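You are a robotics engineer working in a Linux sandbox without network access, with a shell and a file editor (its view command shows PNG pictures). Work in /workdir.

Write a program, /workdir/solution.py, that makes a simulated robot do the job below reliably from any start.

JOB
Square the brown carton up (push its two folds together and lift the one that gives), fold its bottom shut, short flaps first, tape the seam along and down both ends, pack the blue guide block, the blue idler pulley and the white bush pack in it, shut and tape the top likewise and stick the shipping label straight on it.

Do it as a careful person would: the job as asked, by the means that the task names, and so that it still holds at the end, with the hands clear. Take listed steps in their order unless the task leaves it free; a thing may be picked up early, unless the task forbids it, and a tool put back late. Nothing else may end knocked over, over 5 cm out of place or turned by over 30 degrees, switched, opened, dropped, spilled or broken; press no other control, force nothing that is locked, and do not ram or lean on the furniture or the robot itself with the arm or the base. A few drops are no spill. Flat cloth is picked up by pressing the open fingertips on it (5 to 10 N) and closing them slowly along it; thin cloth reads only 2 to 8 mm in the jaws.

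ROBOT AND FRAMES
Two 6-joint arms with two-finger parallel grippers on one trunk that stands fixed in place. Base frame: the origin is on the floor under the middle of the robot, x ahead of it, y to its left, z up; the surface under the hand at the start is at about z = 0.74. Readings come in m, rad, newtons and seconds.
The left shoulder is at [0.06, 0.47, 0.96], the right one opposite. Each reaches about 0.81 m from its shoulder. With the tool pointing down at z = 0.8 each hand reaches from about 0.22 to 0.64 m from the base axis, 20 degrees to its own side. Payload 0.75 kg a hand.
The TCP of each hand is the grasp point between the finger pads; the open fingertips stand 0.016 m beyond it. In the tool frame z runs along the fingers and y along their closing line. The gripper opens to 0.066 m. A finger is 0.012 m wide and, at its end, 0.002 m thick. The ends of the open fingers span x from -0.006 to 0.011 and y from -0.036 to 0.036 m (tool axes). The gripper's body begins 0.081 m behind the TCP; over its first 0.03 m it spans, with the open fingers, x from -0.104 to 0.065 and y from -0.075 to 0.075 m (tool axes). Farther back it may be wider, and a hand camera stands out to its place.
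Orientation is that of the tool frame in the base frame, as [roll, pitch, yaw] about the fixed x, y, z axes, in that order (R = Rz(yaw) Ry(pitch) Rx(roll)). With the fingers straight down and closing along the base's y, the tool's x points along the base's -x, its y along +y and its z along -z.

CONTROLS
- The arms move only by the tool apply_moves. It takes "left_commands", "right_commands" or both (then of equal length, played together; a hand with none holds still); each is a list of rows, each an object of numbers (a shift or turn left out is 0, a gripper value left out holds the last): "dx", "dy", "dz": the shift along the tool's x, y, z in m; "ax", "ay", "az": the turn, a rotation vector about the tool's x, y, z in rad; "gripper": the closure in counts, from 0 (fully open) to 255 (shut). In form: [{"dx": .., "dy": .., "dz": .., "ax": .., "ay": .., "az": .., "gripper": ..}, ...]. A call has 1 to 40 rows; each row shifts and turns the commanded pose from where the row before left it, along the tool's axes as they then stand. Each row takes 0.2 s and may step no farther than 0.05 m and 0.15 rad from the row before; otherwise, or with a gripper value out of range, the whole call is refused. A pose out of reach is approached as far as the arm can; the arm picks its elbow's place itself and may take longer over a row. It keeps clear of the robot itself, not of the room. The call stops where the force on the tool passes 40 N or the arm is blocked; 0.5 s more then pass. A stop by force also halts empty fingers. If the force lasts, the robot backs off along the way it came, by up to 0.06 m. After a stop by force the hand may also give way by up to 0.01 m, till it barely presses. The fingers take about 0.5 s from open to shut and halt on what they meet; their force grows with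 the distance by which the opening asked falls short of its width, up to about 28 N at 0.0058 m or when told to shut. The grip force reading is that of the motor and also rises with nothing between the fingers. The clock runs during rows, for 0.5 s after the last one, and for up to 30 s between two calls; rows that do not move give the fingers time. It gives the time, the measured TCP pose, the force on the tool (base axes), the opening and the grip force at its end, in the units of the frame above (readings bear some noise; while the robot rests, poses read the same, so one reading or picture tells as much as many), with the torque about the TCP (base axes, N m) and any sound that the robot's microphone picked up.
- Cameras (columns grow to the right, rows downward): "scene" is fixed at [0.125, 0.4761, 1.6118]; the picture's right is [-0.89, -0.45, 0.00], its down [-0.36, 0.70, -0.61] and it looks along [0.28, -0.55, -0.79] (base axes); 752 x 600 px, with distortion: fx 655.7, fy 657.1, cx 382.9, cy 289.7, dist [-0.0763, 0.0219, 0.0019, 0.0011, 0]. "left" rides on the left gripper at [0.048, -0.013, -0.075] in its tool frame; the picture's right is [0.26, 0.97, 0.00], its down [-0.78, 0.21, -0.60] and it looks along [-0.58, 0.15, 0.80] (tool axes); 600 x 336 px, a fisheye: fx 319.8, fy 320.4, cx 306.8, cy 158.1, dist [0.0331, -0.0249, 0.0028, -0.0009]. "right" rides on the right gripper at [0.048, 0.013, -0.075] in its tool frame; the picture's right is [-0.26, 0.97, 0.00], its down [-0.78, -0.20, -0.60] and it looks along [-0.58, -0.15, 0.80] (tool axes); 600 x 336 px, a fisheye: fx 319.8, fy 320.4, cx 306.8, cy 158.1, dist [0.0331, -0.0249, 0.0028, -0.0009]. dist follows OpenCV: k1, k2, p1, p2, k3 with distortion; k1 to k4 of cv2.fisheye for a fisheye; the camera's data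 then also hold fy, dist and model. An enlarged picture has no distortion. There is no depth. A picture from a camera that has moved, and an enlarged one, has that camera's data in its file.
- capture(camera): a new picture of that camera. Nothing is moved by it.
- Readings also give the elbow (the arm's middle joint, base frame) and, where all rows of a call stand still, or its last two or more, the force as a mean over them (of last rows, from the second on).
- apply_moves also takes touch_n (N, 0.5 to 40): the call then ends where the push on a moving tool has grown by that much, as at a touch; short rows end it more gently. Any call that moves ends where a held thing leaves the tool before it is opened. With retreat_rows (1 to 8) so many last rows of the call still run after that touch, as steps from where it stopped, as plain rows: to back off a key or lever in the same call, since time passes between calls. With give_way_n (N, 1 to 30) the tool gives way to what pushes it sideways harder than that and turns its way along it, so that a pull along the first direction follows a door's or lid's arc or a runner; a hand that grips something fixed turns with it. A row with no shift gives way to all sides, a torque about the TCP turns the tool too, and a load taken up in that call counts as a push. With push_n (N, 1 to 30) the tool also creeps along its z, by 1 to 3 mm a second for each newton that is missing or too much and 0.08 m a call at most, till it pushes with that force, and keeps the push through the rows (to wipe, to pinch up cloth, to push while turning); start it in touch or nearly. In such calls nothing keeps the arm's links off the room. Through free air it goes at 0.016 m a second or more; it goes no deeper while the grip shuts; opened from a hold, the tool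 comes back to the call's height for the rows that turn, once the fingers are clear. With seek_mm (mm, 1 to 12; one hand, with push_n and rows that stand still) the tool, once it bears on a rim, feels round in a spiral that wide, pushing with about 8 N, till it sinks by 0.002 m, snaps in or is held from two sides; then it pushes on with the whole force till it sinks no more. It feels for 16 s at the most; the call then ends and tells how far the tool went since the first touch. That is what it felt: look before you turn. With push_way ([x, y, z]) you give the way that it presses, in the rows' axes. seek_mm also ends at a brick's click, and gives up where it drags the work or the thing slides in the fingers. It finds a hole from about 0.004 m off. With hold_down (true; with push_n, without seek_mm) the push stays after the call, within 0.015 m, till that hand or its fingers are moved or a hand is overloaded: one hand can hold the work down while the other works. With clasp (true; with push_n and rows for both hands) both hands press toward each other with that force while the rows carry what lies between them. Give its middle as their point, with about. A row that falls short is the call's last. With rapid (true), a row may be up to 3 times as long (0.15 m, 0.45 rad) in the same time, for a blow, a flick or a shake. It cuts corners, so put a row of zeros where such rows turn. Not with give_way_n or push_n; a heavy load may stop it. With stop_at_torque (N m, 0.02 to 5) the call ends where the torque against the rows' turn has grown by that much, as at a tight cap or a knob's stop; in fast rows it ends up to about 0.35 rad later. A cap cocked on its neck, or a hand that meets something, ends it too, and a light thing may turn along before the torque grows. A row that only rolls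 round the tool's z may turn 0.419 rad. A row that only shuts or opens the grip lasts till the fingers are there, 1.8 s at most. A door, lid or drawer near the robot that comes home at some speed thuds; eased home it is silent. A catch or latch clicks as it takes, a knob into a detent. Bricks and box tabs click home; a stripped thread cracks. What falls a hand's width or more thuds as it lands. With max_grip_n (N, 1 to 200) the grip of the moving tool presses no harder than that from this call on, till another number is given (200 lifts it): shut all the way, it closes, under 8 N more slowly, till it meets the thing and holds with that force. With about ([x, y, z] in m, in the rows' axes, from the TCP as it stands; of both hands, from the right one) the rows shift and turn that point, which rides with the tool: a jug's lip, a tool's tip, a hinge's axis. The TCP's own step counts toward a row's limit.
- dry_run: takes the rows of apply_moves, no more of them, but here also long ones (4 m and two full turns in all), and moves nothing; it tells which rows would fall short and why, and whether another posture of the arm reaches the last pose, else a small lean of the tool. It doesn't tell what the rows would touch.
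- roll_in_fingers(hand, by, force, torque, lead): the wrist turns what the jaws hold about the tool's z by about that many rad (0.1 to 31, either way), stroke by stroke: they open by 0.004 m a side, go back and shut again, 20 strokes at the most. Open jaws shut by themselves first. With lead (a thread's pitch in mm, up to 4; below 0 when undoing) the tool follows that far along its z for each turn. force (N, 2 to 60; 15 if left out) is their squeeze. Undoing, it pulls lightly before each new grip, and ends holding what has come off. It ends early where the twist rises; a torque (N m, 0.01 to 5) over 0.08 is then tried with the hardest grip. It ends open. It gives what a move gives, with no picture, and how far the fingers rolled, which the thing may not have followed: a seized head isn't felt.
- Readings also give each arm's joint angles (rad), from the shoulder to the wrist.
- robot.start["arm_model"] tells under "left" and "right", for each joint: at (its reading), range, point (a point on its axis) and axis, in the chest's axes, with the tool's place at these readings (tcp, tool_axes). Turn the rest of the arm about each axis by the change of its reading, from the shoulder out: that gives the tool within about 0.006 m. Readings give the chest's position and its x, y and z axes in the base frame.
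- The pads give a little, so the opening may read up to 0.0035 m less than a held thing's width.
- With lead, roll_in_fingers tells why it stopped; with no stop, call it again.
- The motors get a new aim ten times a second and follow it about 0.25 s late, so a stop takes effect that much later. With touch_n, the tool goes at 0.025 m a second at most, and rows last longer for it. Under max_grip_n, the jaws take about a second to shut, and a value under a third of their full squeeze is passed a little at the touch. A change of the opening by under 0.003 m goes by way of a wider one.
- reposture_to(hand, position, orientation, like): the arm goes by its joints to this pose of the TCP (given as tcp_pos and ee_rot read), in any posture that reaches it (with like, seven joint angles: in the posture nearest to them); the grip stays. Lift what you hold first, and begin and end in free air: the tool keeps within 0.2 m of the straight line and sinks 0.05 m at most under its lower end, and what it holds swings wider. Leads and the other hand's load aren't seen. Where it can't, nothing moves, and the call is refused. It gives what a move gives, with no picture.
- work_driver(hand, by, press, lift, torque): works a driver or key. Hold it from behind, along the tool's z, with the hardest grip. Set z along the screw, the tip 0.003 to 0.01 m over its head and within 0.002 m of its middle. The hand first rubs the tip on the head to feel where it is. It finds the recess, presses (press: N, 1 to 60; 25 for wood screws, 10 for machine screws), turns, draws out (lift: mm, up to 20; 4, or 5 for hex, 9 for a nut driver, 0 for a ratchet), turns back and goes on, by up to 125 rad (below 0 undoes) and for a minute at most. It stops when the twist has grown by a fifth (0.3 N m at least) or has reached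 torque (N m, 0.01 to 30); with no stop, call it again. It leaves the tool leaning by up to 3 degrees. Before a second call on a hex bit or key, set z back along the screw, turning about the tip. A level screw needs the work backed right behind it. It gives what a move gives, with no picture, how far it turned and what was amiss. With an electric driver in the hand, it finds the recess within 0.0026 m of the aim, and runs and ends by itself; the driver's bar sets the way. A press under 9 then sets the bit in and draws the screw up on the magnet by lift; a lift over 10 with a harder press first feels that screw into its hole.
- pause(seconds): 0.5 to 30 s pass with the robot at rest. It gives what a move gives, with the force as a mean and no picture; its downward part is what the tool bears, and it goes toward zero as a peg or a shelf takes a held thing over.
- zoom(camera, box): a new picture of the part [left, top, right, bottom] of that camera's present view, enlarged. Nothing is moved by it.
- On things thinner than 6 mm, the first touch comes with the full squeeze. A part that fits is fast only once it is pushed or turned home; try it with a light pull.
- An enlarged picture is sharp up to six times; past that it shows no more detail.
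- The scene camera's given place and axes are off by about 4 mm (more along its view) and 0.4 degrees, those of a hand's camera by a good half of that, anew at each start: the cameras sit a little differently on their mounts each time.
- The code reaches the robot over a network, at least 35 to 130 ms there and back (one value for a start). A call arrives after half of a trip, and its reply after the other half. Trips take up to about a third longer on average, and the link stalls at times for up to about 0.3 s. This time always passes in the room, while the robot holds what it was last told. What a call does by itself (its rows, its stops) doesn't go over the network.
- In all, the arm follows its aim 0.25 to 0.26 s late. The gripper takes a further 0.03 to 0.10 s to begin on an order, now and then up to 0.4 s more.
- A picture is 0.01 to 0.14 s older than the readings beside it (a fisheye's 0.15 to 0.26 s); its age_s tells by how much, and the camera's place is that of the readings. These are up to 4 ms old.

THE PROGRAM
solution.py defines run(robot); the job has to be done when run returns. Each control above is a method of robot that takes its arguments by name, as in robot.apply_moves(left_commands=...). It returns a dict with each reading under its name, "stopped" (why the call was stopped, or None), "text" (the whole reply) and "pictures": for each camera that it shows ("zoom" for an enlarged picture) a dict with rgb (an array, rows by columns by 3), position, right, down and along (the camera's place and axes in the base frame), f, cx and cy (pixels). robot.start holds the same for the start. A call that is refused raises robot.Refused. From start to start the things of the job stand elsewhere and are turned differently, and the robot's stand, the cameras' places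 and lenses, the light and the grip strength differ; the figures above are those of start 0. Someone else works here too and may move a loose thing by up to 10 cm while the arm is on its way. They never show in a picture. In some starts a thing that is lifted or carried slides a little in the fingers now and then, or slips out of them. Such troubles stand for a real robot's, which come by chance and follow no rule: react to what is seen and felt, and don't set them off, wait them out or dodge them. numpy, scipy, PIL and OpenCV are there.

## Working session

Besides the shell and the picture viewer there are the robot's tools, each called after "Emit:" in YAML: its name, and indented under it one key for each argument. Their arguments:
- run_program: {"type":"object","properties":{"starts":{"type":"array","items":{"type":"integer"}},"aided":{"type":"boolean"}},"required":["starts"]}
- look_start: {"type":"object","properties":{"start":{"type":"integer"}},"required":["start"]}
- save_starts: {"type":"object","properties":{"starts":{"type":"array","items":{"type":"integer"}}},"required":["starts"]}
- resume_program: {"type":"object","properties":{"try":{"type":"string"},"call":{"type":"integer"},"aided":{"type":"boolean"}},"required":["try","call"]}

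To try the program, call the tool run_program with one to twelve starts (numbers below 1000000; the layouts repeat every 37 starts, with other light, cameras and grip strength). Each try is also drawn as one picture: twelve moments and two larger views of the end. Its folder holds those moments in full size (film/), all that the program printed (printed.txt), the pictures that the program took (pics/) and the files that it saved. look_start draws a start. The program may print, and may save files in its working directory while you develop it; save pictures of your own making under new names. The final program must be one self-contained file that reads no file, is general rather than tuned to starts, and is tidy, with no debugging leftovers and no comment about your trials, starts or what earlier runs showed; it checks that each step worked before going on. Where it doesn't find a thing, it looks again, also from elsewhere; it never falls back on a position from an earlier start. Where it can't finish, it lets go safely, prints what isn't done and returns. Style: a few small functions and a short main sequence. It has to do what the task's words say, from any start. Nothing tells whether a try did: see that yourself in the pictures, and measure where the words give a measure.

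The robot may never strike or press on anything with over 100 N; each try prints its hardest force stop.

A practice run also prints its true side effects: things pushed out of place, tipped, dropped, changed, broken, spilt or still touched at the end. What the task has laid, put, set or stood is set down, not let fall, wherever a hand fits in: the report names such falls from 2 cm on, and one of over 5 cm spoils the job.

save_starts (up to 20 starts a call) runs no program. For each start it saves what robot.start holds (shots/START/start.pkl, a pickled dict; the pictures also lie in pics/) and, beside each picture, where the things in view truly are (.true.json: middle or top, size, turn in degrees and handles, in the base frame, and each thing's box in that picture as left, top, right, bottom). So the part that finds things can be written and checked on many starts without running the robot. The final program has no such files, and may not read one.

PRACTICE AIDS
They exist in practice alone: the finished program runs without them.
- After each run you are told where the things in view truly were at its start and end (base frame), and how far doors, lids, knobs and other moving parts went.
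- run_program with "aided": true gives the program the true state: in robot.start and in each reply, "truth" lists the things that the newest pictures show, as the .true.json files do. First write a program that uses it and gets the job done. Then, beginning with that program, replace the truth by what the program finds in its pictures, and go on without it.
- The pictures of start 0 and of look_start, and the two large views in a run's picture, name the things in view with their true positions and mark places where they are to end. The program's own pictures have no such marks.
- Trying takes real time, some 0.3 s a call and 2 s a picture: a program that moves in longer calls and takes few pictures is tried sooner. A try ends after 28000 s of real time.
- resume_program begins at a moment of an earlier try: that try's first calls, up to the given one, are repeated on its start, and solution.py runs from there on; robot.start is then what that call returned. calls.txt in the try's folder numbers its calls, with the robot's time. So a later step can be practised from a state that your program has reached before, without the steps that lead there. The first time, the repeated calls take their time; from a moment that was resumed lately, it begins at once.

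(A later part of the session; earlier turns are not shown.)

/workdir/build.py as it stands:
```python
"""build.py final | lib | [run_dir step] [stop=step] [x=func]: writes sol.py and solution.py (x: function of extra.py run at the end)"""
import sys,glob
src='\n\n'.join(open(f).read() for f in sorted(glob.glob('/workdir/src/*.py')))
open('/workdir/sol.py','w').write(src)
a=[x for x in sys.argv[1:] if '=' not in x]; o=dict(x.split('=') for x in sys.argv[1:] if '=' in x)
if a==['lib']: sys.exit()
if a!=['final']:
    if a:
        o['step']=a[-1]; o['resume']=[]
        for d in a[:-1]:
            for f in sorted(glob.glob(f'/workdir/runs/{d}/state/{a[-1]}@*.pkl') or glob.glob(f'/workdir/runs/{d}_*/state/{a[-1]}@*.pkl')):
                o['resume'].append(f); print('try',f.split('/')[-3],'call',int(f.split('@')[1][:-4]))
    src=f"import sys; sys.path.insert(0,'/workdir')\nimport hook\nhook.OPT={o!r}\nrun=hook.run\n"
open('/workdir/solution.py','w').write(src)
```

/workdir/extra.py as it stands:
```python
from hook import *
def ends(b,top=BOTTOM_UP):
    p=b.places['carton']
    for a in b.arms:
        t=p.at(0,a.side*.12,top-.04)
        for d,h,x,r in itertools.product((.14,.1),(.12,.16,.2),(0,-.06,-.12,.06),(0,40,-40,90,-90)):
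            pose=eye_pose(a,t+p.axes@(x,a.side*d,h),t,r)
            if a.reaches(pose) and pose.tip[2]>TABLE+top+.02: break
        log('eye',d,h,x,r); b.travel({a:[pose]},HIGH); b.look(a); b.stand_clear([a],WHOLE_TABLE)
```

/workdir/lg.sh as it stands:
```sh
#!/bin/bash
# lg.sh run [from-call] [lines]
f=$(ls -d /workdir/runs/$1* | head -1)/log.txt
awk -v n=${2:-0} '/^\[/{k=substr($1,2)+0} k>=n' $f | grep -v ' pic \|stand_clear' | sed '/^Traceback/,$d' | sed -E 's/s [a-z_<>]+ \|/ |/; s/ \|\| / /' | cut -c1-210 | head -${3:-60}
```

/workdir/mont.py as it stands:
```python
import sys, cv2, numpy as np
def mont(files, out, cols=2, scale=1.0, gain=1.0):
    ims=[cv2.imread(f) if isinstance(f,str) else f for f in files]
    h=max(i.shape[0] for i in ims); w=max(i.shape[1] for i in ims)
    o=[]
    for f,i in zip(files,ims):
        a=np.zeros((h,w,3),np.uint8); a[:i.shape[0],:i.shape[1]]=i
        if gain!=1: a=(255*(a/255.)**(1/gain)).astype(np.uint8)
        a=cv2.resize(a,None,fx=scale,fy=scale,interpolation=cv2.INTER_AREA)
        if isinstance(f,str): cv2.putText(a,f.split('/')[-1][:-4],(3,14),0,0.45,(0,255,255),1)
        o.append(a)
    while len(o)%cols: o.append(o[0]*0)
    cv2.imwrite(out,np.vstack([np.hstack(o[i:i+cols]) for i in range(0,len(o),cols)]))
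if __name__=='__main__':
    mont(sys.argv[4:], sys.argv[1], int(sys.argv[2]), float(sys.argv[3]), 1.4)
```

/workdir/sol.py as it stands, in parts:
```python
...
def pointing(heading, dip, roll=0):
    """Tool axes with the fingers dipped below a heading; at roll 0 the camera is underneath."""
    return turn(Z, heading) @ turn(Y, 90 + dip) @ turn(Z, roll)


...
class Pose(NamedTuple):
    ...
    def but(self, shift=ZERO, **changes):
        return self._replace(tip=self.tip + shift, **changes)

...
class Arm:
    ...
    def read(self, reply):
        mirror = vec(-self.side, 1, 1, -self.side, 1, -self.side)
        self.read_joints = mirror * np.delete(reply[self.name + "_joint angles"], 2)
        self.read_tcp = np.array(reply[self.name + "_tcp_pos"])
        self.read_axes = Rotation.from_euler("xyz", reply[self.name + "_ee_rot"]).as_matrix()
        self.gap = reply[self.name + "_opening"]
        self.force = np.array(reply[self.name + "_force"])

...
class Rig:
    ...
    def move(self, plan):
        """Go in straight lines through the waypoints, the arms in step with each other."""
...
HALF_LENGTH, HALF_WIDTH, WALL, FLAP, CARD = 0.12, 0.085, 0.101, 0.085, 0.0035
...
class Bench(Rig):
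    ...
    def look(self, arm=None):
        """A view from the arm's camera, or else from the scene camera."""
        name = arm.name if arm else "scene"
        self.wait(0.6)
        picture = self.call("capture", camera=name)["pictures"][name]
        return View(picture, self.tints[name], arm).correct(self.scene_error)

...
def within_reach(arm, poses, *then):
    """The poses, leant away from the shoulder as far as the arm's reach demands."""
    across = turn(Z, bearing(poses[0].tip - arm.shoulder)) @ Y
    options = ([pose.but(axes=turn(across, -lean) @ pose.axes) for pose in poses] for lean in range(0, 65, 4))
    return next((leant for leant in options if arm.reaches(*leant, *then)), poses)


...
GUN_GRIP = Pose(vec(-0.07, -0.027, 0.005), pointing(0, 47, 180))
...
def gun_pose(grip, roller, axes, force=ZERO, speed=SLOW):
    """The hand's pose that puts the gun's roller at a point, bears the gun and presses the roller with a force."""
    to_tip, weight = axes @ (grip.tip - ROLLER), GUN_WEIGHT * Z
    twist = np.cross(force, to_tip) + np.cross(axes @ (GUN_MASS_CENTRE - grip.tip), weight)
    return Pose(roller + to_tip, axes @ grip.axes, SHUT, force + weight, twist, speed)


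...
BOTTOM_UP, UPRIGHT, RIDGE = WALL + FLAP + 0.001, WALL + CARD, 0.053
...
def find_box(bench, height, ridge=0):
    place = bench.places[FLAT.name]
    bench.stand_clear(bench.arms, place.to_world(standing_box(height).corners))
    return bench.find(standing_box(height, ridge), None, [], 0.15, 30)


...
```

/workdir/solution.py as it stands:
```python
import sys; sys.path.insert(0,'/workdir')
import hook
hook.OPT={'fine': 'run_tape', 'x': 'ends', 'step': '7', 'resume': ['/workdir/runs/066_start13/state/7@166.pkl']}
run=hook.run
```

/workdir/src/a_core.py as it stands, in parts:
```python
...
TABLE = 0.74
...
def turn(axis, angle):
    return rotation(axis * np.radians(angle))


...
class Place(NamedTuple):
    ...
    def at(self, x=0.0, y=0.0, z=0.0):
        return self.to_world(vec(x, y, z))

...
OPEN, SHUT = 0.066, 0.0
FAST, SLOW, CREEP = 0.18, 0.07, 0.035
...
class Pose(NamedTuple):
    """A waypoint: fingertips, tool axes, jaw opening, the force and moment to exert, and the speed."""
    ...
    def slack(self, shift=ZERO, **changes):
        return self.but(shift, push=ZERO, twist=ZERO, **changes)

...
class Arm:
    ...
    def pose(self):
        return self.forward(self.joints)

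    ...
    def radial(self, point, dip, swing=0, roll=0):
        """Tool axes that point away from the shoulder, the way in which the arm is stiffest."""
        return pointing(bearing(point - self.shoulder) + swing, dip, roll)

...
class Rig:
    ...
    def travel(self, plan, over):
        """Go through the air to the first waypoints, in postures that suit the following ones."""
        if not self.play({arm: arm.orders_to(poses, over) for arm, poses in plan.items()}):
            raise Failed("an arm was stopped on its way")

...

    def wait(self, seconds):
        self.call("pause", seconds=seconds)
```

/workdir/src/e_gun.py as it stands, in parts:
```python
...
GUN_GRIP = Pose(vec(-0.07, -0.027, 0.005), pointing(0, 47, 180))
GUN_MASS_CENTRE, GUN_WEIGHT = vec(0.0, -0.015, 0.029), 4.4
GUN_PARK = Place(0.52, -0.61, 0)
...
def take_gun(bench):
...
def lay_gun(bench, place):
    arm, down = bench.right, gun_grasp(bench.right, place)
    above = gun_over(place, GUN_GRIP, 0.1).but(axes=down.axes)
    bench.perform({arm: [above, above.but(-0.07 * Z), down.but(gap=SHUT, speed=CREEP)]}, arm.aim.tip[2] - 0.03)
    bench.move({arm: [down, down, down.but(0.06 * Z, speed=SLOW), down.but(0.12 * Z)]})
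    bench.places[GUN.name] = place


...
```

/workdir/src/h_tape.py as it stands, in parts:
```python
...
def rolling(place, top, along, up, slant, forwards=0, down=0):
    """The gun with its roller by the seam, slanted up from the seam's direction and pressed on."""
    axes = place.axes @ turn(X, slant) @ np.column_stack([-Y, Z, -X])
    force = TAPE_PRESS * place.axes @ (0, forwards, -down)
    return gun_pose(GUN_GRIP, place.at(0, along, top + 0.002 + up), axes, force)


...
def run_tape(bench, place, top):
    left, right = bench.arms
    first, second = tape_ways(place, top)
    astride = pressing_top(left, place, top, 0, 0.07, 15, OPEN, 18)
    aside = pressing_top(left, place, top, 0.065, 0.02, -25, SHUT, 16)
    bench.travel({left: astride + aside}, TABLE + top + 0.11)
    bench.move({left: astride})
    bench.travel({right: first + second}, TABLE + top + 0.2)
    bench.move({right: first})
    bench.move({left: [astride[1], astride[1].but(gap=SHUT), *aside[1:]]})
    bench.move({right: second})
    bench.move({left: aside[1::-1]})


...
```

```bash
cd /workdir && python3 - <<'E'
import cv2,numpy as np
a=cv2.imread('runs/067_start13/my/173_right.png')
o=cv2.resize(a,None,fx=2,fy=2,interpolation=cv2.INTER_CUBIC)
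cv2.imwrite('tmp/a.png',np.clip(o*1.5,0,255).astype('uint8'))
E
cut -c1-200 runs/043*/printed.txt | head -30;  cut -c1-200 runs/047*/printed.txt | head -30
```

```text
[140] (-0.15, -0.025, 125) roller [-161    4  -30] a123 f [ 3  3 -6] o21.7  [0.335, -0.194, 0.876] [87, 90, 1, 2]
[141] (-0.136, -0.025, 125, (8, 0)) roller [-143   -6  -46] a122 f [-7 -3 -4] o21.7  [0.335, -0.194, 0.876] [87, 90, 1, 2]
[142] (-0.136, -0.012, 125, (8, 0)) roller [-143   -3  -39] a121 f [-3 -1 -7] o21.7  [0.335, -0.194, 0.876] [87, 90, 1, 2]
[143] (-0.15, -0.025, 140) roller [-165    4  -35] a137 f [ 4  3 -4] o21.7  [0.335, -0.194, 0.876] [87, 90, 1, 2]
[144] (-0.136, -0.025, 140, (8, 0)) roller [-144   -4  -50] a136 f [-9 -4 -5] o21.7  [0.335, -0.194, 0.876] [87, 90, 0, 2]
[145] (-0.136, -0.012, 140, (8, 0)) roller [-142   -6  -41] a136 f [-4 -1 -7] o21.7  [0.335, -0.194, 0.876] [87, 90, 0, 2]
  ! call 146 None {'heard': 'rip'}
[146] (-0.15, -0.025, 155) roller [-163    3  -34] a151 f [ 6  4 -4] o21.7  [0.335, -0.194, 0.876] [87, 90, 0, 2]
[147] (-0.136, -0.025, 155, (8, 0)) roller [-143   -7  -50] a151 f [-12  -4  -6] o21.7  [0.335, -0.194, 0.876] [87, 90, 0, 2]
[148] (-0.136, -0.012, 155, (8, 0)) roller [-144   -7  -44] a150 f [-8 -1 -7] o21.7  [0.335, -0.194, 0.876] [87, 90, 0, 2]
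  ! call 149 None {'heard': 'rip'}
[149] (-0.15, -0.025, 170) roller [-161    1  -39] a165 f [ 6  4 -2] o21.7  [0.335, -0.194, 0.876] [87, 90, 0, 2]
  ! call 150 None {'heard': 'rip'}
[150] (-0.136, -0.025, 170, (8, 0)) roller [-143   -7  -49] a167 f [-13  -4  -6] o21.7  [0.335, -0.194, 0.876] [87, 90, 0, 2]
  ! call 153 None {'heard': 'rip'}
[153] (-0.136, 0, 170, (7, 0)) roller [-143   -7  -32] a166 f [-9 -3 -8] o21.7  [0.335, -0.193, 0.876] [87, 90, 0, 2]
  ! call 154 None {'heard': 'rip'}
[154] (-0.136, 0.02, 170, (5, 0)) roller [-143   -5   -8] a167 f [-5 -1 -7] o21.7  [0.335, -0.193, 0.876] [87, 90, 0, 2]
[155] (-0.15, 0.04, 170) roller [-152    0   28] a166 f [ 6  4 -3] o21.7  [0.335, -0.193, 0.876] [87, 90, 0, 2]
[182] (0.143, -0.045, 35, (-12, 0)) roller [136  -8 -59] a41 f [ 1  2 -4] o22.0  [0.324, -0.198, 0.876] [90, 90, 1, -1]
[184] (0.143, -0.045, 35, (-17, 0)) roller [135  -7 -66] a43 f [ 8 -2 -4] o22.6  [0.324, -0.198, 0.876] [90, 90, 1, -1]
[186] (0.143, -0.01, 35, (-10, 0)) roller [136   2 -38] a42 f [ 1 -2 -7] o22.9  [0.324, -0.198, 0.876] [90, 90, 1, -1]
  ! call 188 None {'heard': 'rip'}
[188] (0.143, -0.01, 35, (-17, 0)) roller [136  -5 -37] a43 f [ 9 -3 -4] o22.9  [0.324, -0.198, 0.876] [90, 90, 1, -1]
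[189] (0.143, -0.05, 35, (-17, 0)) roller [134  -9 -65] a44 f [ 4  0 -2] o22.9  [0.324, -0.198, 0.876] [90, 90, 1, -1]
[191] (0.143, -0.05, 45, (-8, 0)) roller [138   3 -66] a49 f [ 5 -5 -6] o22.6  [0.324, -0.198, 0.876] [90, 90, 1, -1]
[192] (0.143, -0.05, 55, (-8, 0)) roller [148   4 -61] a60 f [ 7 -3 -2] o22.6  [0.324, -0.198, 0.876] [90, 90, 1, -1]
[193] (0.143, -0.05, 65, (-8, 0)) roller [156   4 -53] a71 f [ 8 -2  0] o22.6  [0.324, -0.198, 0.876] [90, 90, 1, -1]
[194] (0.17, -0.045, 65) roller [174   7 -46] a67 f [-3  3 -5] o22.0  [0.324, -0.198, 0.876] [90, 90, 1, -1]
  ! call 195 None {'heard': 'snap'}
[195] (0.18, -0.045, 65) roller [187  69 -52] a67 f [ 4 -3 -4] o22.0  [0.324, -0.198, 0.876] [90, 90, 1, -1]
```

View /workdir/tmp/a.png

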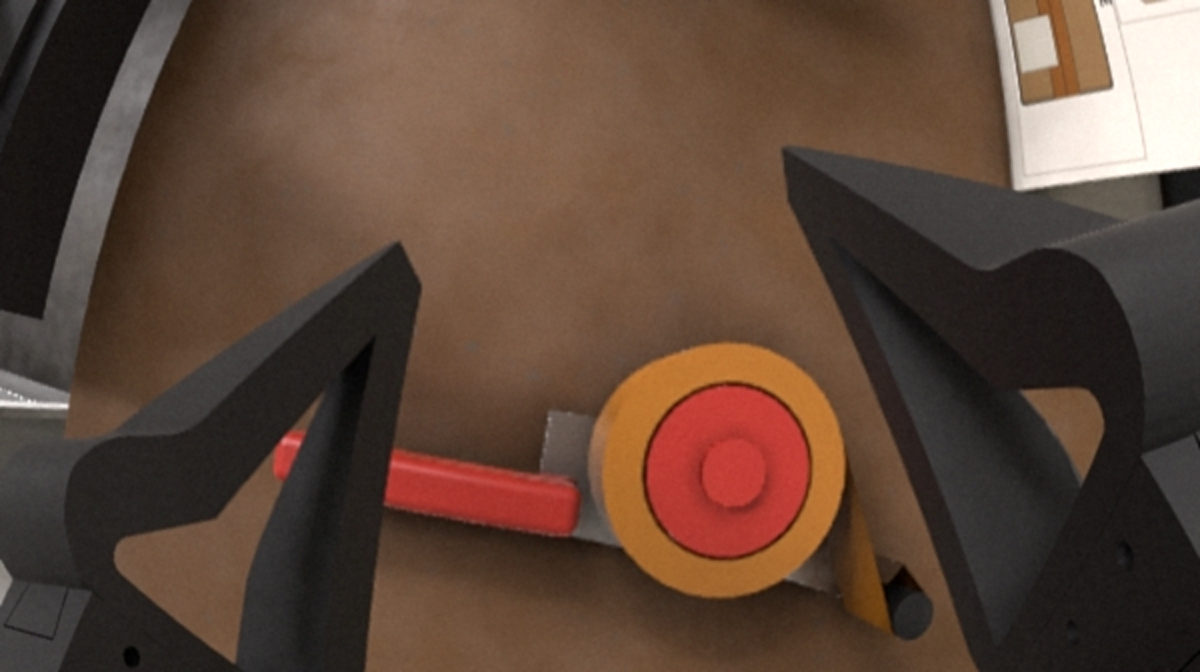

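```bash
cd /workdir && python3 - <<'E'
s=open('src/h_tape.py').read()
s=s.replace("gun_pose(GUN_GRIP, place","gun_pose(GUN_GRIP.but(axes=pointing(0, 41, 180)), place")
s=s.replace("    bench.move({right: first})","    bench.look(right)\n    bench.move({right: first})")
open('src/h_tape.py','w').write(s)
E
python3 build.py 066 7 fine=run_tape x=ends
```

```text
try 066_start13 call 166
```

Emit:
resume_program:
  try: "066_start13"
  call: 166
  aided: true

```text
start 13: the program ran to its end; ended at 534 s after 63 calls; force stops 0; side effects: none; picture: runs/068_start13/film.png
truly, at the start (base frame, m): brown carton middle [0.354, -0.172, 0.742], turned 7.0 degrees; blue guide block middle [0.335, 0.077, 0.754], turned 50.0 degrees; brown carton inside top [0.359, -0.217, 0.828], turned 7.0 degrees; blue idler pulley middle [0.42, 0.301, 0.753], turned 165.0 degrees; white bush pack middle [0.368, 0.185, 0.755], turned 169.0 degrees; shipping label middle [0.546, 0.1, 0.815], turned -70.0 degrees; brown carton left wall middle [0.319, -0.176, 0.749], turned to 2.0 degrees (shut 90.0, open 0.0); brown carton left bottom flap middle [0.33, -0.266, 0.749], turned to 0.0 degrees (shut 90.0, open 0.0); brown carton front bottom flap middle [0.365, -0.265, 0.742], turned to 0.0 degrees (shut 90.0, open 0.0); brown carton left top flap middle [0.309, -0.087, 0.749], turned to 0.0 degrees (shut 90.0, open 0.0); brown carton front top flap middle [0.343, -0.079, 0.742], turned to 0.0 degrees (shut 90.0, open 0.0); brown carton back wall middle [0.523, -0.152, 0.752], turned to 178.0 degrees (shut 90.0, open 0.0); brown carton back bottom flap middle [0.534, -0.245, 0.752], turned to 0.0 degrees (shut 90.0, open 0.0); brown carton back top flap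 middle [0.512, -0.059, 0.752], turned to 0.0 degrees (shut 90.0, open 0.0); red tape gun middle [0.413, -0.453, 0.769], turned 17.0 degrees; label feeder middle [0.571, 0.109, 0.777], turned -70.0 degrees
truly, at the end (base frame, m): brown carton middle [0.332, -0.212, 0.876], turned -48.0 degrees; blue guide block middle [0.424, 0.439, 0.754], turned 90.0 degrees; brown carton inside top [0.396, -0.153, 0.921], turned -48.0 degrees; blue idler pulley middle [0.42, 0.301, 0.753], turned 165.0 degrees; white bush pack middle [0.306, 0.437, 0.755], turned 180.0 degrees; shipping label middle [0.546, 0.1, 0.815], turned -70.0 degrees; brown carton left bottom flap middle [0.344, -0.096, 0.923], turned to 90.0 degrees (shut 90.0, open 0.0); brown carton front bottom flap middle [0.364, -0.183, 0.927], turned to 90.1 degrees (shut 90.0, open 0.0); brown carton left wall middle [0.315, -0.064, 0.876], turned to 89.4 degrees (shut 90.0, open 0.0); brown carton front top flap middle [0.333, -0.211, 0.783], turned to 2.1 degrees (shut 90.0, open 0.0); brown carton left top flap middle [0.315, -0.064, 0.787], turned to 1.1 degrees (shut 90.0, open 0.0)
truly, parts that move: brown carton left wall turns from 90 (shut) to 0 (open) degrees: 2 at the start, 2 to 89.8 on the way, 89.4 at the end; brown carton left bottom flap turns from 90 (shut) to 0 (open) degrees: 0 at the start, 0 to 90 on the way, 90 at the end; brown carton front bottom flap turns from 90 (shut) to 0 (open) degrees: 0 at the start, 0 to 90.3 on the way, 90.1 at the end; brown carton left top flap turns from 90 (shut) to 0 (open) degrees: 0 at the start, 0 to 1.2 on the way, 1.1 at the end; brown carton front top flap turns from 90 (shut) to 0 (open) degrees: 0 at the start, 0 to 3.7 on the way, 2.1 at the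 end; brown carton back wall turns from 90 (shut) to 0 (open) degrees: 178 at the start, 90.2 to 178 on the way, 90.6 at the end; brown carton back bottom flap turns from 90 (shut) to 0 (open) degrees: 0 at the start, 0 to 90.3 on the way, 90.3 at the end; brown carton back top flap turns from 90 (shut) to 0 (open) degrees: 0 at the start, -1.7 to 0.8 on the way, -0.3 at the end
  ! call 215 lay_gun<tape_seam stopped in row 2 (right hand): the held thing left the tool; the commanded pose is now the measured one {}
DONE 534s call 229 C 397,-154,876 y42 up-90 p0 w89 fb90 ft2 lb90 lt1
```

```bash
cd /workdir && sed -i 's/cut -c1-210/cut -c1-260/' lg.sh; ./lg.sh 068 183 40 | sed -E 's/\| l [^|]*\| r/| r/; s/ C .*//'; python3 mont.py tmp/a.png 3 .8 $(ls runs/068*/my/*t.png | tail -3)
```

```text
[183] 435 | r 596,-339,1160 e 3,-4,-5 f -5,-1,-7 o22 ROLLER -0,-184,87 sl110 hand111 F -4,3,-7 t89
[186] 438 | r 595,-339,1167 e 2,-4,2 f 2,0,-2 o22 ROLLER 2,-186,93 sl109 hand110 F 1,-1,-2 t89
[187] 440 | r 636,-384,1034 e 3,-4,3 f -8,1,-6 o22 ROLLER 3,-180,28 sl143 hand143 F -5,6,-6 t89
[188] 442 | r 628,-373,955 e 1,-1,-6 f 5,-1,-5 o22 ROLLER 3,-167,-48 sl144 hand144 F 3,-4,-5 t89
[189] 443 | r 615,-357,958 e 1,0,-4 f 8,-2,-6 o22 ROLLER 1,-146,-47 sl143 hand144 F 5,-7,-6 t89
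  ! call 190 run_tape<tape_seam  {'heard': 'rip'}
[190] 444 | r 614,-353,959 e 0,4,-3 f 7,-6,-4 o22 ROLLER 5,-141,-44 sl144 hand145 F 1,-9,-4 t89
  ! call 191 run_tape<tape_seam  {'heard': 'rip'}
[191] 446 | r 613,-345,1001 e -0,13,-6 f 3,-4,-6 o24 ROLLER 8,-142,-17 sl138 hand145 F -1,-5,-6 t89
[192] 447 | r 602,-334,1031 e -0,11,-11 f 8,-0,-4 o23 ROLLER 9,-143,-8 sl129 hand135 F 5,-5,-4 t89
[193] 448 | r 577,-318,1068 e 2,-4,-13 f 7,-1,-3 o22 ROLLER -1,-142,2 sl117 hand118 F 4,-5,-3 t89
  ! call 194 run_tape<tape_seam  {'heard': 'rip'}
[194] 451 | r 507,-237,1109 e 2,0,-7 f 4,2,0 o22 ROLLER 4,-91,16 sl94 hand95 F 4,-1,0 t88
[195] 452 | r 457,-183,1113 e 2,-1,-7 f 5,2,1 o22 ROLLER 6,-33,16 sl89 hand90 F 5,-2,1 t88
[196] 454 | r 457,-183,1114 e 2,-1,-6 f 4,2,-1 o22 ROLLER 2,-32,16 sl89 hand90 F 5,-1,-1 t88
[197] 455 | r 457,-183,1113 e 2,-1,-7 f 4,2,-0 o22 ROLLER 0,-34,16 sl88 hand90 F 4,-1,-0 t88
[198] 458 | r 456,-183,1113 e 1,-2,-7 f 3,2,-1 o22 ROLLER -0,-33,15 sl88 hand90 F 4,-0,-1 t88
[199] 460 | r 456,-183,1113 e 1,-2,-7 f 3,2,-2 o22 ROLLER -0,-34,16 sl88 hand90 F 4,-1,-2 t88
[200] 461 | r 457,-183,1113 e 1,-2,-7 f 3,1,-2 o22 ROLLER -0,-34,15 sl88 hand90 F 3,-1,-2 t88
  ! call 201 run_tape<tape_seam  {'heard': 'snap, rip'}
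[201] 464 | r 357,-73,1116 e -1,-1,-5 f -1,-4,-3 o22 ROLLER 0,74,17 sl74 hand75 F -3,-2,-3 t88
  ! call 202 run_tape<tape_seam  {'heard': 'rip'}
[202] 466 | r 267,23,1087 e -5,1,-11 f -1,-5,-6 o22 ROLLER -3,140,5 sl50 hand52 F -4,-3,-6 t89
[203] 468 | r 251,46,1065 e 3,-2,-10 f -0,-6,-4 o22 ROLLER -1,141,3 sl39 hand41 F -5,-5,-4 t89
[204] 469 | r 248,55,1046 e 10,-4,-4 f 0,-4,-4 o22 ROLLER 3,137,-6 sl33 hand35 F -2,-3,-4 t89
[205] 470 | r 246,62,1024 e 15,-5,-1 f -2,-4,-5 o23 ROLLER 6,137,-21 sl30 hand28 F -4,-2,-5 t89
[206] 471 | r 246,62,978 e 15,-5,-0 f -3,2,-2 o23 ROLLER 7,137,-68 sl31 hand27 F -1,4,-2 t88
[207] 472 | r 223,76,979 e -1,1,0 f 0,-6,-4 o23 ROLLER 2,164,-72 sl32 hand29 F -4,-4,-4 t90
  ! call 208 run_tape<tape_seam  {'heard': 'snap'}
[208] 475 | r 244,56,1043 e 2,0,-4 f 0,8,-3 o23 ROLLER 5,214,-56 sl63 hand59 F 5,5,-3 t89
[209] 477 | r 263,33,1106 e -0,0,-3 f 2,8,-3 o23 ROLLER 2,244,0 sl83 hand79 F 7,5,-3 t89
[210] 479 | r 303,-12,1185 e -1,1,-1 f 1,1,-6 o23 ROLLER 3,216,85 sl93 hand89 F 2,0,-6 t89
[211] 481 | r 302,-12,1185 e -2,1,-1 f 0,2,-5 o23 ROLLER 3,215,85 sl93 hand90 F 1,1,-5 t89
[212] 482 | r 302,-12,1186 e -2,1,-0 f -0,2,-5 o23 ROLLER 4,214,86 sl93 hand90 F 1,2,-5 t89
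  ! call 214 lay_gun<tape_seam  {'heard': 'thud'}
[214] 492 | r 451,-635,848 e 1,2,3 f -1,-0,0 o0 ROLLER -227,-721,-153 sl-12 hand-1 F -1,0,0 t87
  ! call 215 lay_gun<tape_seam stopped in row 2 (right hand): the held thing left the tool; the commanded pose is now the measured one {}
[215] 493 | r 451,-636,844 e 0,0,0 f 1,-1,-2 o0 ROLLER -214,-719,-152 sl-12 hand-0 F 0,-1,-2 t90
[216] 497 | r 452,-639,870 e 2,-2,5 f 0,0,-2 o50 ROLLER -214,-719,-152 sl-12 hand-1 F 0,0,-2 t90
    see carton187 397,-153 y42.5 m0.83 ERR 1,1 y0.2
```

View /workdir/tmp/a.png

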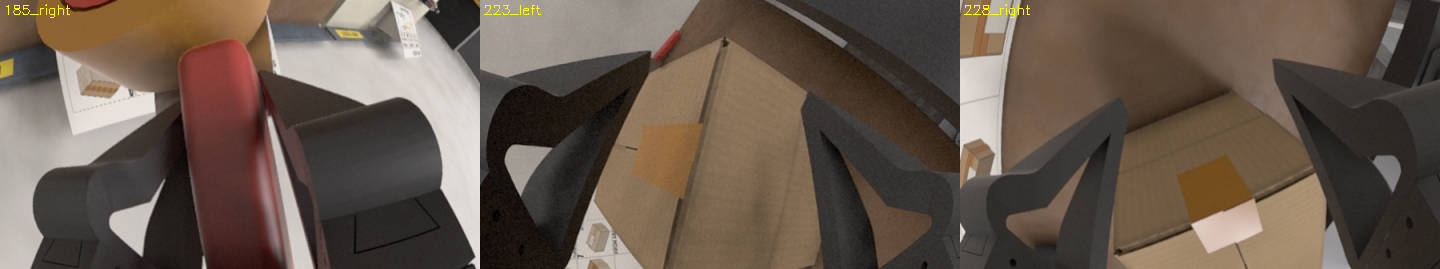

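```bash
cd /workdir
python3 - <<'E'
s=open('src/a_core.py').read()
s=s.replace('''    def wait(self''','''    def bear(self, arm, way):
        """Trim the aim along the way of a push to where the tool has met something, so that the force is as meant."""
        for _ in range(3):
            miss = (arm.pose.tip - arm.aim.tip - arm.trim) @ way
            if abs(miss) < 0.002:
                break
            arm.trim = arm.trim + miss * way
            self.move({arm: [arm.aim]})

    def wait(self''')
open('src/a_core.py','w').write(s)
s=open('src/e_gun.py').read()
s=s.replace("GUN_MASS_CENTRE,","GUN_HOLD = GUN_GRIP.but(axes=pointing(0, 41, 180))\nGUN_MASS_CENTRE,",1)
open('src/e_gun.py','w').write(s)
E
cat > src/h_tape.py <<'E'
# ------------------------------------------------------------------ taping

ROLLER_RADIUS = 0.0135


def rolling(place, top, along, up, slant, forwards=0, down=0):
    """The gun with its roller by the seam, slanted up from the seam's direction and pressed on."""
    axes = place.axes @ turn(X, slant) @ np.column_stack([-Y, Z, -X])
    return gun_pose(GUN_HOLD, place.at(0, along, top + up), axes, place.axes @ (0, forwards, -down))


def tape_ways(place, top):
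    """The gun's ways: to the right end, up on to the top, along it in two parts, down the left end, and away."""
    edge, lift = HALF_LENGTH + CARD, ROLLER_RADIUS
    end = edge + lift
    ways = ([(-end - 0.04, 0.08, 110), (-end - 0.03, 0.02, 148), (-end - 0.02, -0.046, 148), (-end, -0.046, 148, 8)],
            [(-end, -0.005, 148, 8), (-end, 0.01, 135, 5, 6), (-edge, lift, 120, 0, 11), (-0.1, lift, 100, 0, 13)],
            [(-0.03, lift, 90, 0, 12)],
            [(0.1, lift, 75, 0, 12), (edge - 0.005, lift, 55, 0, 10), (edge, 0, 40, -4, 6), (edge, -0.014, 33, -9)],
            [(edge, -0.058, 33, -9)],
            [(end + 0.01, -0.058, 33), (end + 0.06, -0.05, 60), (end + 0.09, 0, 80), (end + 0.06, 0.08, 90)])
    return [[rolling(place, top, *stage) for stage in stages] for stages in ways]


def pressing_top(arm, place, top, x, y, swing, gap, force):
    """Waypoints that bring the fingertips down on the shut carton."""
    down = Pose(place.at(x, y, top + 0.006), arm.radial(place.at(), 48 + min(swing, 0) / 3, swing), gap, -force * Z, speed=SLOW)
    return within_reach(arm, [down.slack(0.09 * Z), down.slack(0.05 * Z), down.but(0.02 * Z), down])


def run_tape(bench, place, top):
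    left, right = bench.arms
    start, rise, half, rest, fall, away = ways = tape_ways(place, top)
    astride = pressing_top(left, place, top, 0, 0.07, 15, OPEN, 16)
    aside = pressing_top(left, place, top, 0.065, 0.02, -25, SHUT, 16)
    bench.travel({left: astride + aside}, TABLE + top + 0.11)
    bench.move({left: astride})
    bench.travel({right: sum(ways, [])}, TABLE + top + 0.2)
    for way, towards in (start, Y), (rise, -Z), (half, -Z), (rest, -Y):
        if way is rest:
            bench.move({left: [astride[1], astride[1].but(gap=SHUT), *aside[1:]]})
        bench.move({right: way})
        bench.bear(right, place.axes @ towards)
    bench.move({right: fall + away})
    bench.move({left: aside[1::-1]})


def tape_seam(bench, top):
    place = find_box(bench, top, RIDGE)
    take_gun(bench)
    run_tape(bench, place, top)
    lay_gun(bench, GUN_PARK)
    find_box(bench, top)
E
python3 build.py 066 7 fine=run_tape x=ends
```

```text
try 066_start13 call 166
```

Emit:
resume_program:
  try: "066_start13"
  call: 166
  aided: true

```text
start 13: the program ran to its end; ended at 525 s after 60 calls; force stops 0; side effects: none; picture: runs/069_start13/film.png
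truly, at the start (base frame, m): brown carton middle [0.354, -0.172, 0.742], turned 7.0 degrees; blue guide block middle [0.335, 0.077, 0.754], turned 50.0 degrees; brown carton inside top [0.359, -0.217, 0.828], turned 7.0 degrees; blue idler pulley middle [0.42, 0.301, 0.753], turned 165.0 degrees; white bush pack middle [0.368, 0.185, 0.755], turned 169.0 degrees; shipping label middle [0.546, 0.1, 0.815], turned -70.0 degrees; brown carton left wall middle [0.319, -0.176, 0.749], turned to 2.0 degrees (shut 90.0, open 0.0); brown carton left bottom flap middle [0.33, -0.266, 0.749], turned to 0.0 degrees (shut 90.0, open 0.0); brown carton front bottom flap middle [0.365, -0.265, 0.742], turned to 0.0 degrees (shut 90.0, open 0.0); brown carton left top flap middle [0.309, -0.087, 0.749], turned to 0.0 degrees (shut 90.0, open 0.0); brown carton front top flap middle [0.343, -0.079, 0.742], turned to 0.0 degrees (shut 90.0, open 0.0); brown carton back wall middle [0.523, -0.152, 0.752], turned to 178.0 degrees (shut 90.0, open 0.0); brown carton back bottom flap middle [0.534, -0.245, 0.752], turned to 0.0 degrees (shut 90.0, open 0.0); brown carton back top flap middle [0.512, -0.059, 0.752], turned to 0.0 degrees (shut 90.0, open 0.0); red tape gun middle [0.413, -0.453, 0.769], turned 17.0 degrees; label feeder middle [0.571, 0.109, 0.777], turned -70.0 degrees
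truly, at the end (base frame, m): brown carton middle [0.3, -0.048, 0.876], turned -50.0 degrees; blue guide block middle [0.424, 0.439, 0.754], turned 90.0 degrees; brown carton inside top [0.367, 0.008, 0.921], turned -50.0 degrees; blue idler pulley middle [0.42, 0.301, 0.753], turned 165.0 degrees; white bush pack middle [0.306, 0.437, 0.755], turned 180.0 degrees; shipping label middle [0.546, 0.1, 0.815], turned -70.0 degrees; brown carton left wall middle [0.291, 0.099, 0.876], turned to 87.7 degrees (shut 90.0, open 0.0); brown carton left bottom flap middle [0.317, 0.065, 0.924], turned to 88.9 degrees (shut 90.0, open 0.0); brown carton back bottom flap middle [0.411, 0.037, 0.953], turned to 53.3 degrees (shut 90.0, open 0.0); brown carton back wall middle [0.438, 0.059, 0.876], turned to 92.3 degrees (shut 90.0, open 0.0); brown carton left top flap middle [0.291, 0.098, 0.787], turned to 1.0 degrees (shut 90.0, open 0.0); brown carton front bottom flap middle [0.327, -0.025, 0.953], turned to 53.4 degrees (shut 90.0, open 0.0); brown carton back top flap middle [0.437, 0.058, 0.783], turned to 1.6 degrees (shut 90.0, open 0.0)
truly, parts that move: brown carton left wall turns from 90 (shut) to 0 (open) degrees: 2 at the start, 2 to 89.9 on the way, 87.7 at the end; brown carton left bottom flap turns from 90 (shut) to 0 (open) degrees: 0 at the start, 0 to 90.4 on the way, 88.9 at the end; brown carton front bottom flap turns from 90 (shut) to 0 (open) degrees: 0 at the start, 0 to 90.3 on the way, 53.4 at the end; brown carton left top flap turns from 90 (shut) to 0 (open) degrees: 0 at the start, 0 to 1.2 on the way, 1 at the end; brown carton front top flap turns from 90 (shut) to 0 (open) degrees: 0 at the start, -1.9 to 6.6 on the way, -1.2 at the end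; brown carton back wall turns from 90 (shut) to 0 (open) degrees: 178 at the start, 90.1 to 178 on the way, 92.3 at the end; brown carton back bottom flap turns from 90 (shut) to 0 (open) degrees: 0 at the start, 0 to 90.3 on the way, 53.3 at the end; brown carton back top flap turns from 90 (shut) to 0 (open) degrees: 0 at the start, -4.9 to 4.2 on the way, 1.6 at the end
  ! call 205 run_tape<tape_seam stopped in row 12 (right hand): the arm was blocked; the commanded pose is now the measured one {}
  ! call 207 run_tape<tape_seam stopped in row 11 (right hand): the arm was blocked; the commanded pose is now the measured one {}
DONE 525s call 226 C 369,6,876 y40 up-90 p0 w88 bb53 bt1 fb53 lb88 lt1
```

```bash
cd /workdir && ./lg.sh 069 183 50 | sed -E 's/\| l [^|]*\| r/| r/; s/ C .*//; s/ f [-0-9,]* / /'; python3 mont.py tmp/a.png 3 .8 $(ls runs/069*/my/*.png | tail -3)
```

```text
[183] 436 | r 595,-339,1160 e 2,-4,-3 o22 ROLLER 22,-185,87 sl110 hand111 F -5,5,-9 t93
[184] 437 | r 597,-339,1163 e 3,-4,-0 o22 ROLLER 22,-185,90 sl110 hand110 F 5,-4,-1 t93
[185] 440 | r 642,-388,1018 e 4,-4,3 o22 ROLLER 23,-182,27 sl148 hand148 F -2,2,-4 t91
[186] 441 | r 633,-377,942 e 2,-0,-8 o22 ROLLER 20,-164,-51 sl148 hand149 F 3,-5,-5 t91
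[187] 442 | r 619,-358,945 e 1,4,-4 o22 ROLLER 23,-141,-49 sl148 hand150 F 4,-14,-5 t90
[188] 443 | r 618,-359,946 e 0,4,-3 o22 ROLLER 21,-142,-51 sl147 hand150 F 5,-14,-4 t90
[189] 444 | r 618,-356,983 e -0,7,-8 o22 ROLLER 21,-141,-19 sl145 hand149 F 1,-6,-7 t91
[190] 446 | r 603,-338,1027 e -2,10,-13 o22 ROLLER 23,-143,-13 sl130 hand135 F 4,-7,-4 t92
[191] 448 | r 576,-317,1060 e 1,-3,-18 o22 ROLLER 17,-141,-9 sl115 hand117 F 4,-4,-4 t92
[192] 450 | r 531,-273,1090 e 8,-17,-20 o22 ROLLER 14,-140,-7 sl93 hand96 F 5,-6,-3 t91
[193] 451 | r 530,-274,1070 e 8,-18,-40 o22 ROLLER 12,-141,-28 sl92 hand96 F 5,-6,-3 t90
[194] 452 | r 529,-273,1053 e 6,-17,-57 o22 ROLLER 13,-140,-45 sl92 hand96 F 3,-5,-3 t91
  ! call 195 bear<run_tape  {'heard': 'rip'}
[195] 453 | r 527,-272,1037 e 4,-16,-73 o22 ROLLER 11,-140,-61 sl91 hand96 F -0,-4,-2 t91
[196] 455 | r 485,-230,1043 e 30,-48,-75 o29 ROLLER 11,-149,-56 sl70 hand83 F 6,-17,-5 t82
[197] 456 | r 486,-225,1038 e 30,-43,-79 o30 ROLLER 18,-154,-59 sl67 hand82 F 1,-14,6 t79
  ! call 198 bear<run_tape  {'heard': 'snap'}
[198] 456 | r 485,-225,1034 e 29,-43,-84 o30 ROLLER 16,-156,-63 sl67 hand82 F 2,-13,7 t79
[199] 457 | r 485,-225,1031 e 29,-43,-86 o30 ROLLER 16,-157,-65 sl66 hand82 F -0,-14,8 t79
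[200] 459 | r 453,-183,1019 e -2,-1,-99 o22 ROLLER -1,-140,-86 sl88 hand89 F -0,0,-3 t90
[201] 460 | r 453,-183,1018 e -2,-1,-100 o22 ROLLER -3,-139,-87 sl88 hand89 F -0,-0,-3 t89
[202] 463 | r 453,-183,1018 e -2,-1,-100 o22 ROLLER -49,-140,-88 sl88 hand89 F -1,-0,-3 t89
[203] 464 | r 453,-183,1018 e -3,-1,-100 o22 ROLLER -74,-142,-88 sl88 hand89 F 0,1,-3 t89
[204] 466 | r 453,-183,1017 e -3,-2,-101 o22 ROLLER -74,-139,-91 sl88 hand89 F -0,-2,-4 t89
  ! call 205 run_tape<tape_seam stopped in row 12 (right hand): the arm was blocked; the commanded pose is now the measured one {}
[206] 469 | l 429,-96,930 e -3,-1,-3 o0 ROLLER -79,-149,-100 sl72 hand74 F 3,-1,-3 t87
[206] 469 | r 423,-145,1008 e 0,0,1 o22 ROLLER -79,-149,-100 sl72 hand74 F 3,-1,-3 t87
  ! call 207 run_tape<tape_seam stopped in row 11 (right hand): the arm was blocked; the commanded pose is now the measured one {}
[208] 473 | l 433,-93,929 e 0,2,-4 o0 ROLLER -90,-185,-80 sl50 hand53 F 3,-1,-4 t89
[208] 473 | r 411,-124,1008 e 1,-1,0 o22 ROLLER -90,-185,-80 sl50 hand53 F 3,-1,-4 t89
[209] 474 | l 433,-95,981 e 1,-0,-2 o0 ROLLER -92,-188,-81 sl51 hand53 F 4,1,-3 t89
[210] 475 | l 433,-95,1020 e 1,-0,-3 o0 ROLLER -91,-188,-82 sl51 hand53 F 3,1,-3 t89
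[212] 487 | r 457,-625,841 e 7,12,-4 o22 <gun 41,-19,21 -18,-1,-51 t8>
[213] 490 | r 466,-630,751 e 16,7,6 o22 <gun 43,-21,17 -24,-3,-48 t0>
[214] 493 | r 461,-629,866 e 11,8,1 o50
    see carton187 369,1 y40.5 m0.64 ERR 0,-5 y0.5
eye 0.14 0.12 0 -90
[219] 508 | l 230,115,955 e 2,-1,4 o66
eye 0.14 0.12 -0.06 90
[223] 518 | r 443,-146,977 e -0,7,10 o66
DONE 525s call 226
```

View /workdir/tmp/a.png

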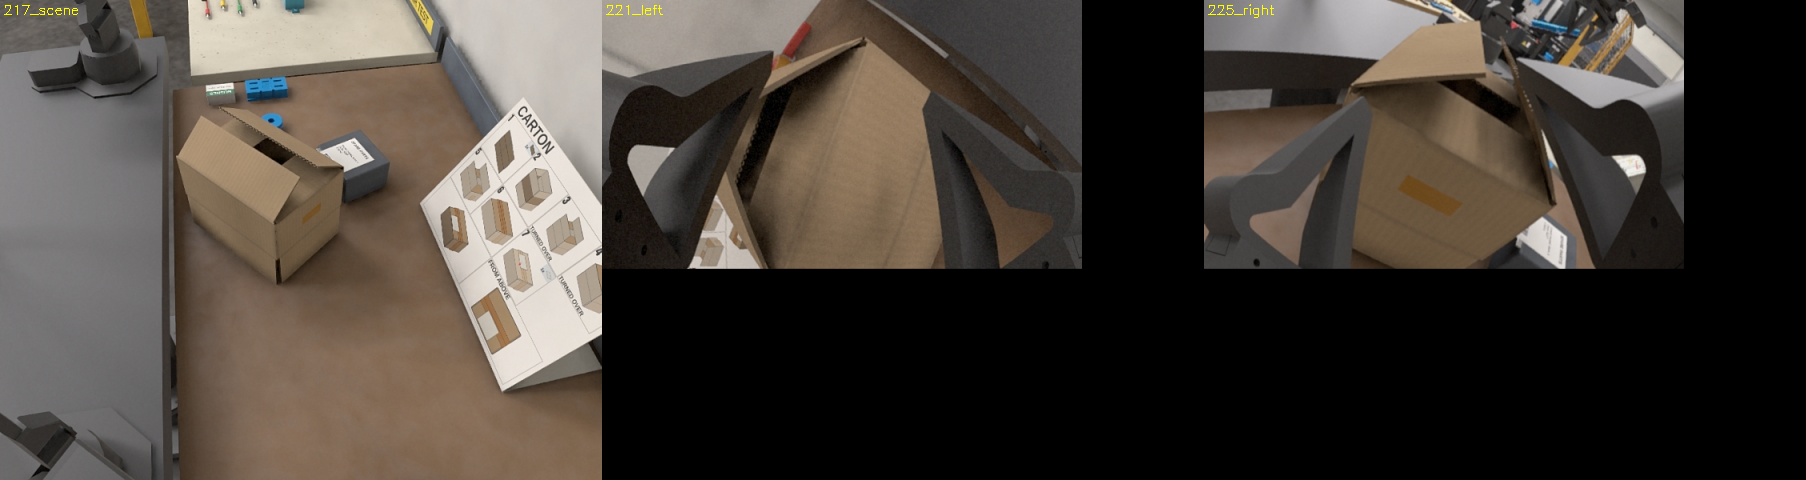

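```bash
cd /workdir && for r in 068 069; do ./lg.sh $r 174 9 | sed -E 's/\| l [^|]*\| r/| r/; s/ up.*//'; done; python3 mont.py tmp/a.png 1 2 runs/068*/my/185_right.png; ls runs/069*/film
```

```text
[174] 411 | r 452,-635,865 e 4,1,0 f -1,0,2 o50 C 397,-152,876 y42
[175] 413 | r 454,-635,746 e 5,0,1 f -2,2,2 o50 <gun 37,-19,4 -31,-3,-60 t0> C 397,-152,876 y42
[176] 417 | r 452,-635,847 e 4,0,2 f 1,-1,-6 o22 <gun 37,-19,6 -26,-2,-63 t4> C 397,-152,876 y42
[177] 420 | r 453,-636,849 e 5,-1,4 f 1,-1,-6 o22 <gun 37,-19,6 -27,-2,-64 t4> C 397,-152,876 y42
[178] 421 | r 453,-636,849 e 5,-1,4 f 1,-1,-6 o22 <gun 37,-19,6 -25,-2,-64 t4> C 397,-152,876 y42
[179] 422 | r 453,-636,849 e 5,-1,4 f 1,-1,-6 o22 <gun 37,-19,6 -25,-2,-64 t4> C 397,-152,876 y42
[180] 424 | r 454,-637,849 e 5,-1,4 f 1,-1,-6 o22 <gun 36,-19,6 -26,-2,-63 t4> C 397,-152,877 y42
[181] 425 | r 454,-637,849 e 5,-1,4 f 1,-1,-5 o22 <gun 37,-19,6 -26,-2,-65 t4> C 395,-155,876 y42
[183] 435 | r 596,-339,1160 e 3,-4,-5 f -5,-1,-7 o22 ROLLER -0,-184,87 sl110 hand111 F -4,3,-7 t89 C 395,-155,876 y42
[174] 411 | r 452,-635,866 e 3,-1,1 f 0,0,1 o50 C 397,-152,876 y42
[175] 413 | r 453,-633,745 e 4,0,0 f -2,0,2 o50 <gun 38,-17,4 -29,-1,-60 t0> C 397,-152,876 y42
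[176] 417 | r 452,-633,846 e 3,1,1 f 0,-0,-6 o22 <gun 36,-19,6 -26,-2,-64 t5> C 397,-152,876 y42
[177] 421 | r 452,-633,847 e 3,0,2 f 1,-1,-6 o22 <gun 37,-19,6 -26,-1,-64 t5> C 397,-152,876 y42
[178] 422 | r 452,-634,848 e 4,-0,3 f 2,-1,-6 o22 <gun 36,-20,6 -26,-2,-64 t5> C 397,-152,876 y42
[179] 423 | r 452,-634,848 e 4,-0,3 f 1,0,-6 o22 <gun 37,-19,6 -26,-2,-64 t5> C 397,-152,876 y42
[180] 424 | r 453,-634,848 e 4,-0,3 f 1,-0,-6 o22 <gun 36,-19,6 -26,-2,-63 t5> C 397,-152,877 y42
[181] 425 | r 453,-634,848 e 4,-0,3 f 0,-1,-6 o22 <gun 37,-19,5 -26,-2,-64 t5> C 396,-155,876 y42
[183] 436 | r 595,-339,1160 e 2,-4,-3 f -7,0,-9 o22 ROLLER 22,-185,87 sl110 hand111 F -5,5,-9 t93 C 396,-155,876 y42
00_391s.png
01_395s.png
02_395s.png
03_417s.png
04_440s.png
05_440s.png
06_463s.png
07_463s.png
08_490s.png
09_502s.png
10_502s.png
11_525s.png
```

View /workdir/tmp/a.png

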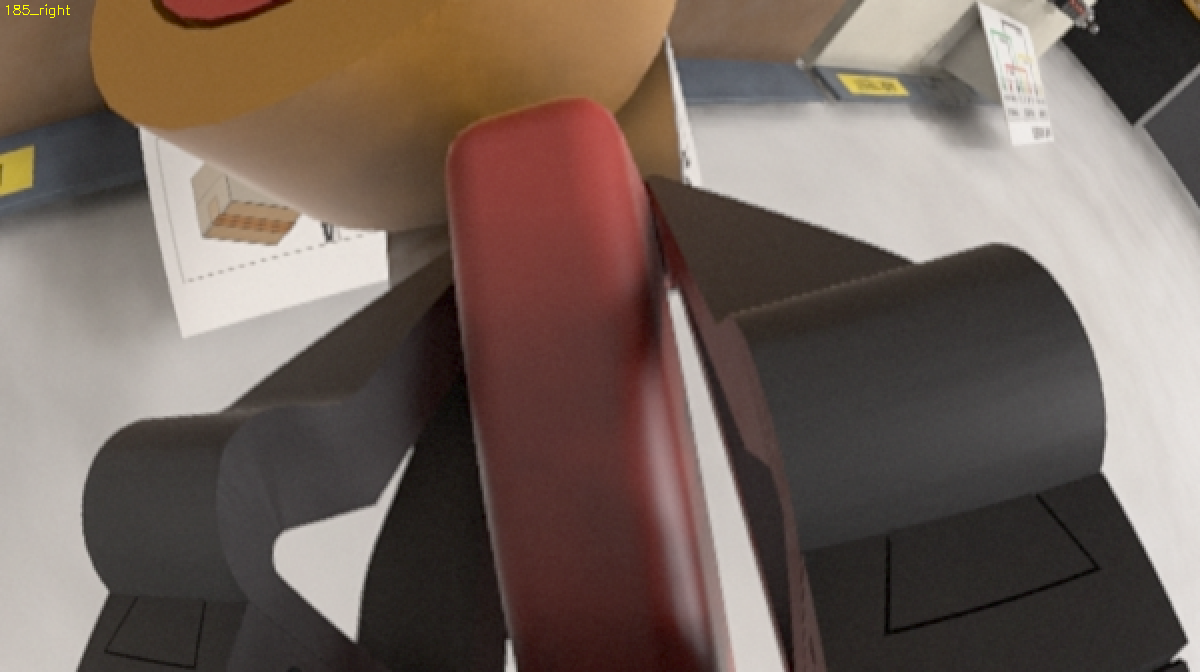

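```bash
cd /workdir && python3 - <<'E'
s=open('src/a_core.py').read()
a=s.index('    def bear'); d=s.index('    def wait')
s=s[:a]+'''    def bear(self, arm, way):
        """Trim the aim along a push to where the tool meets something, so that the force is as meant."""
        for _ in range(2):
            miss = (arm.pose.tip - arm.aim.tip - arm.trim) @ way
            if abs(miss) > 0.002:
                arm.trim = arm.trim + np.clip(miss, -0.012, 0.012) * way
                self.move({arm: [arm.aim]})

'''+s[d:]
open('src/a_core.py','w').write(s)
s=open('src/h_tape.py').read()
s=s.replace("[(-end, -0.005, 148, 8), (-end, 0.01, 135, 5, 6), (-edge, lift, 120, 0, 11), (-0.1, lift, 100, 0, 13)]",
"[(-end, 0.008, 150, 8), (-end, 0.028, 145, 4), (-0.117, 0.025, 125), (-0.113, lift, 115, 0, 10), (-0.1, lift, 100, 0, 12)]")
s=s.replace("    for way, towards in","""    for st in (-.14,.08,110),(-.14,.07,150),(-.14,.05,90):
        bench.move({right:[rolling(place,top,*st)]}); bench.look(left)
    for way, towards in""")
open('src/h_tape.py','w').write(s)
E
python3 build.py 066 7 fine=run_tape x=ends
```

```text
try 066_start13 call 166
```

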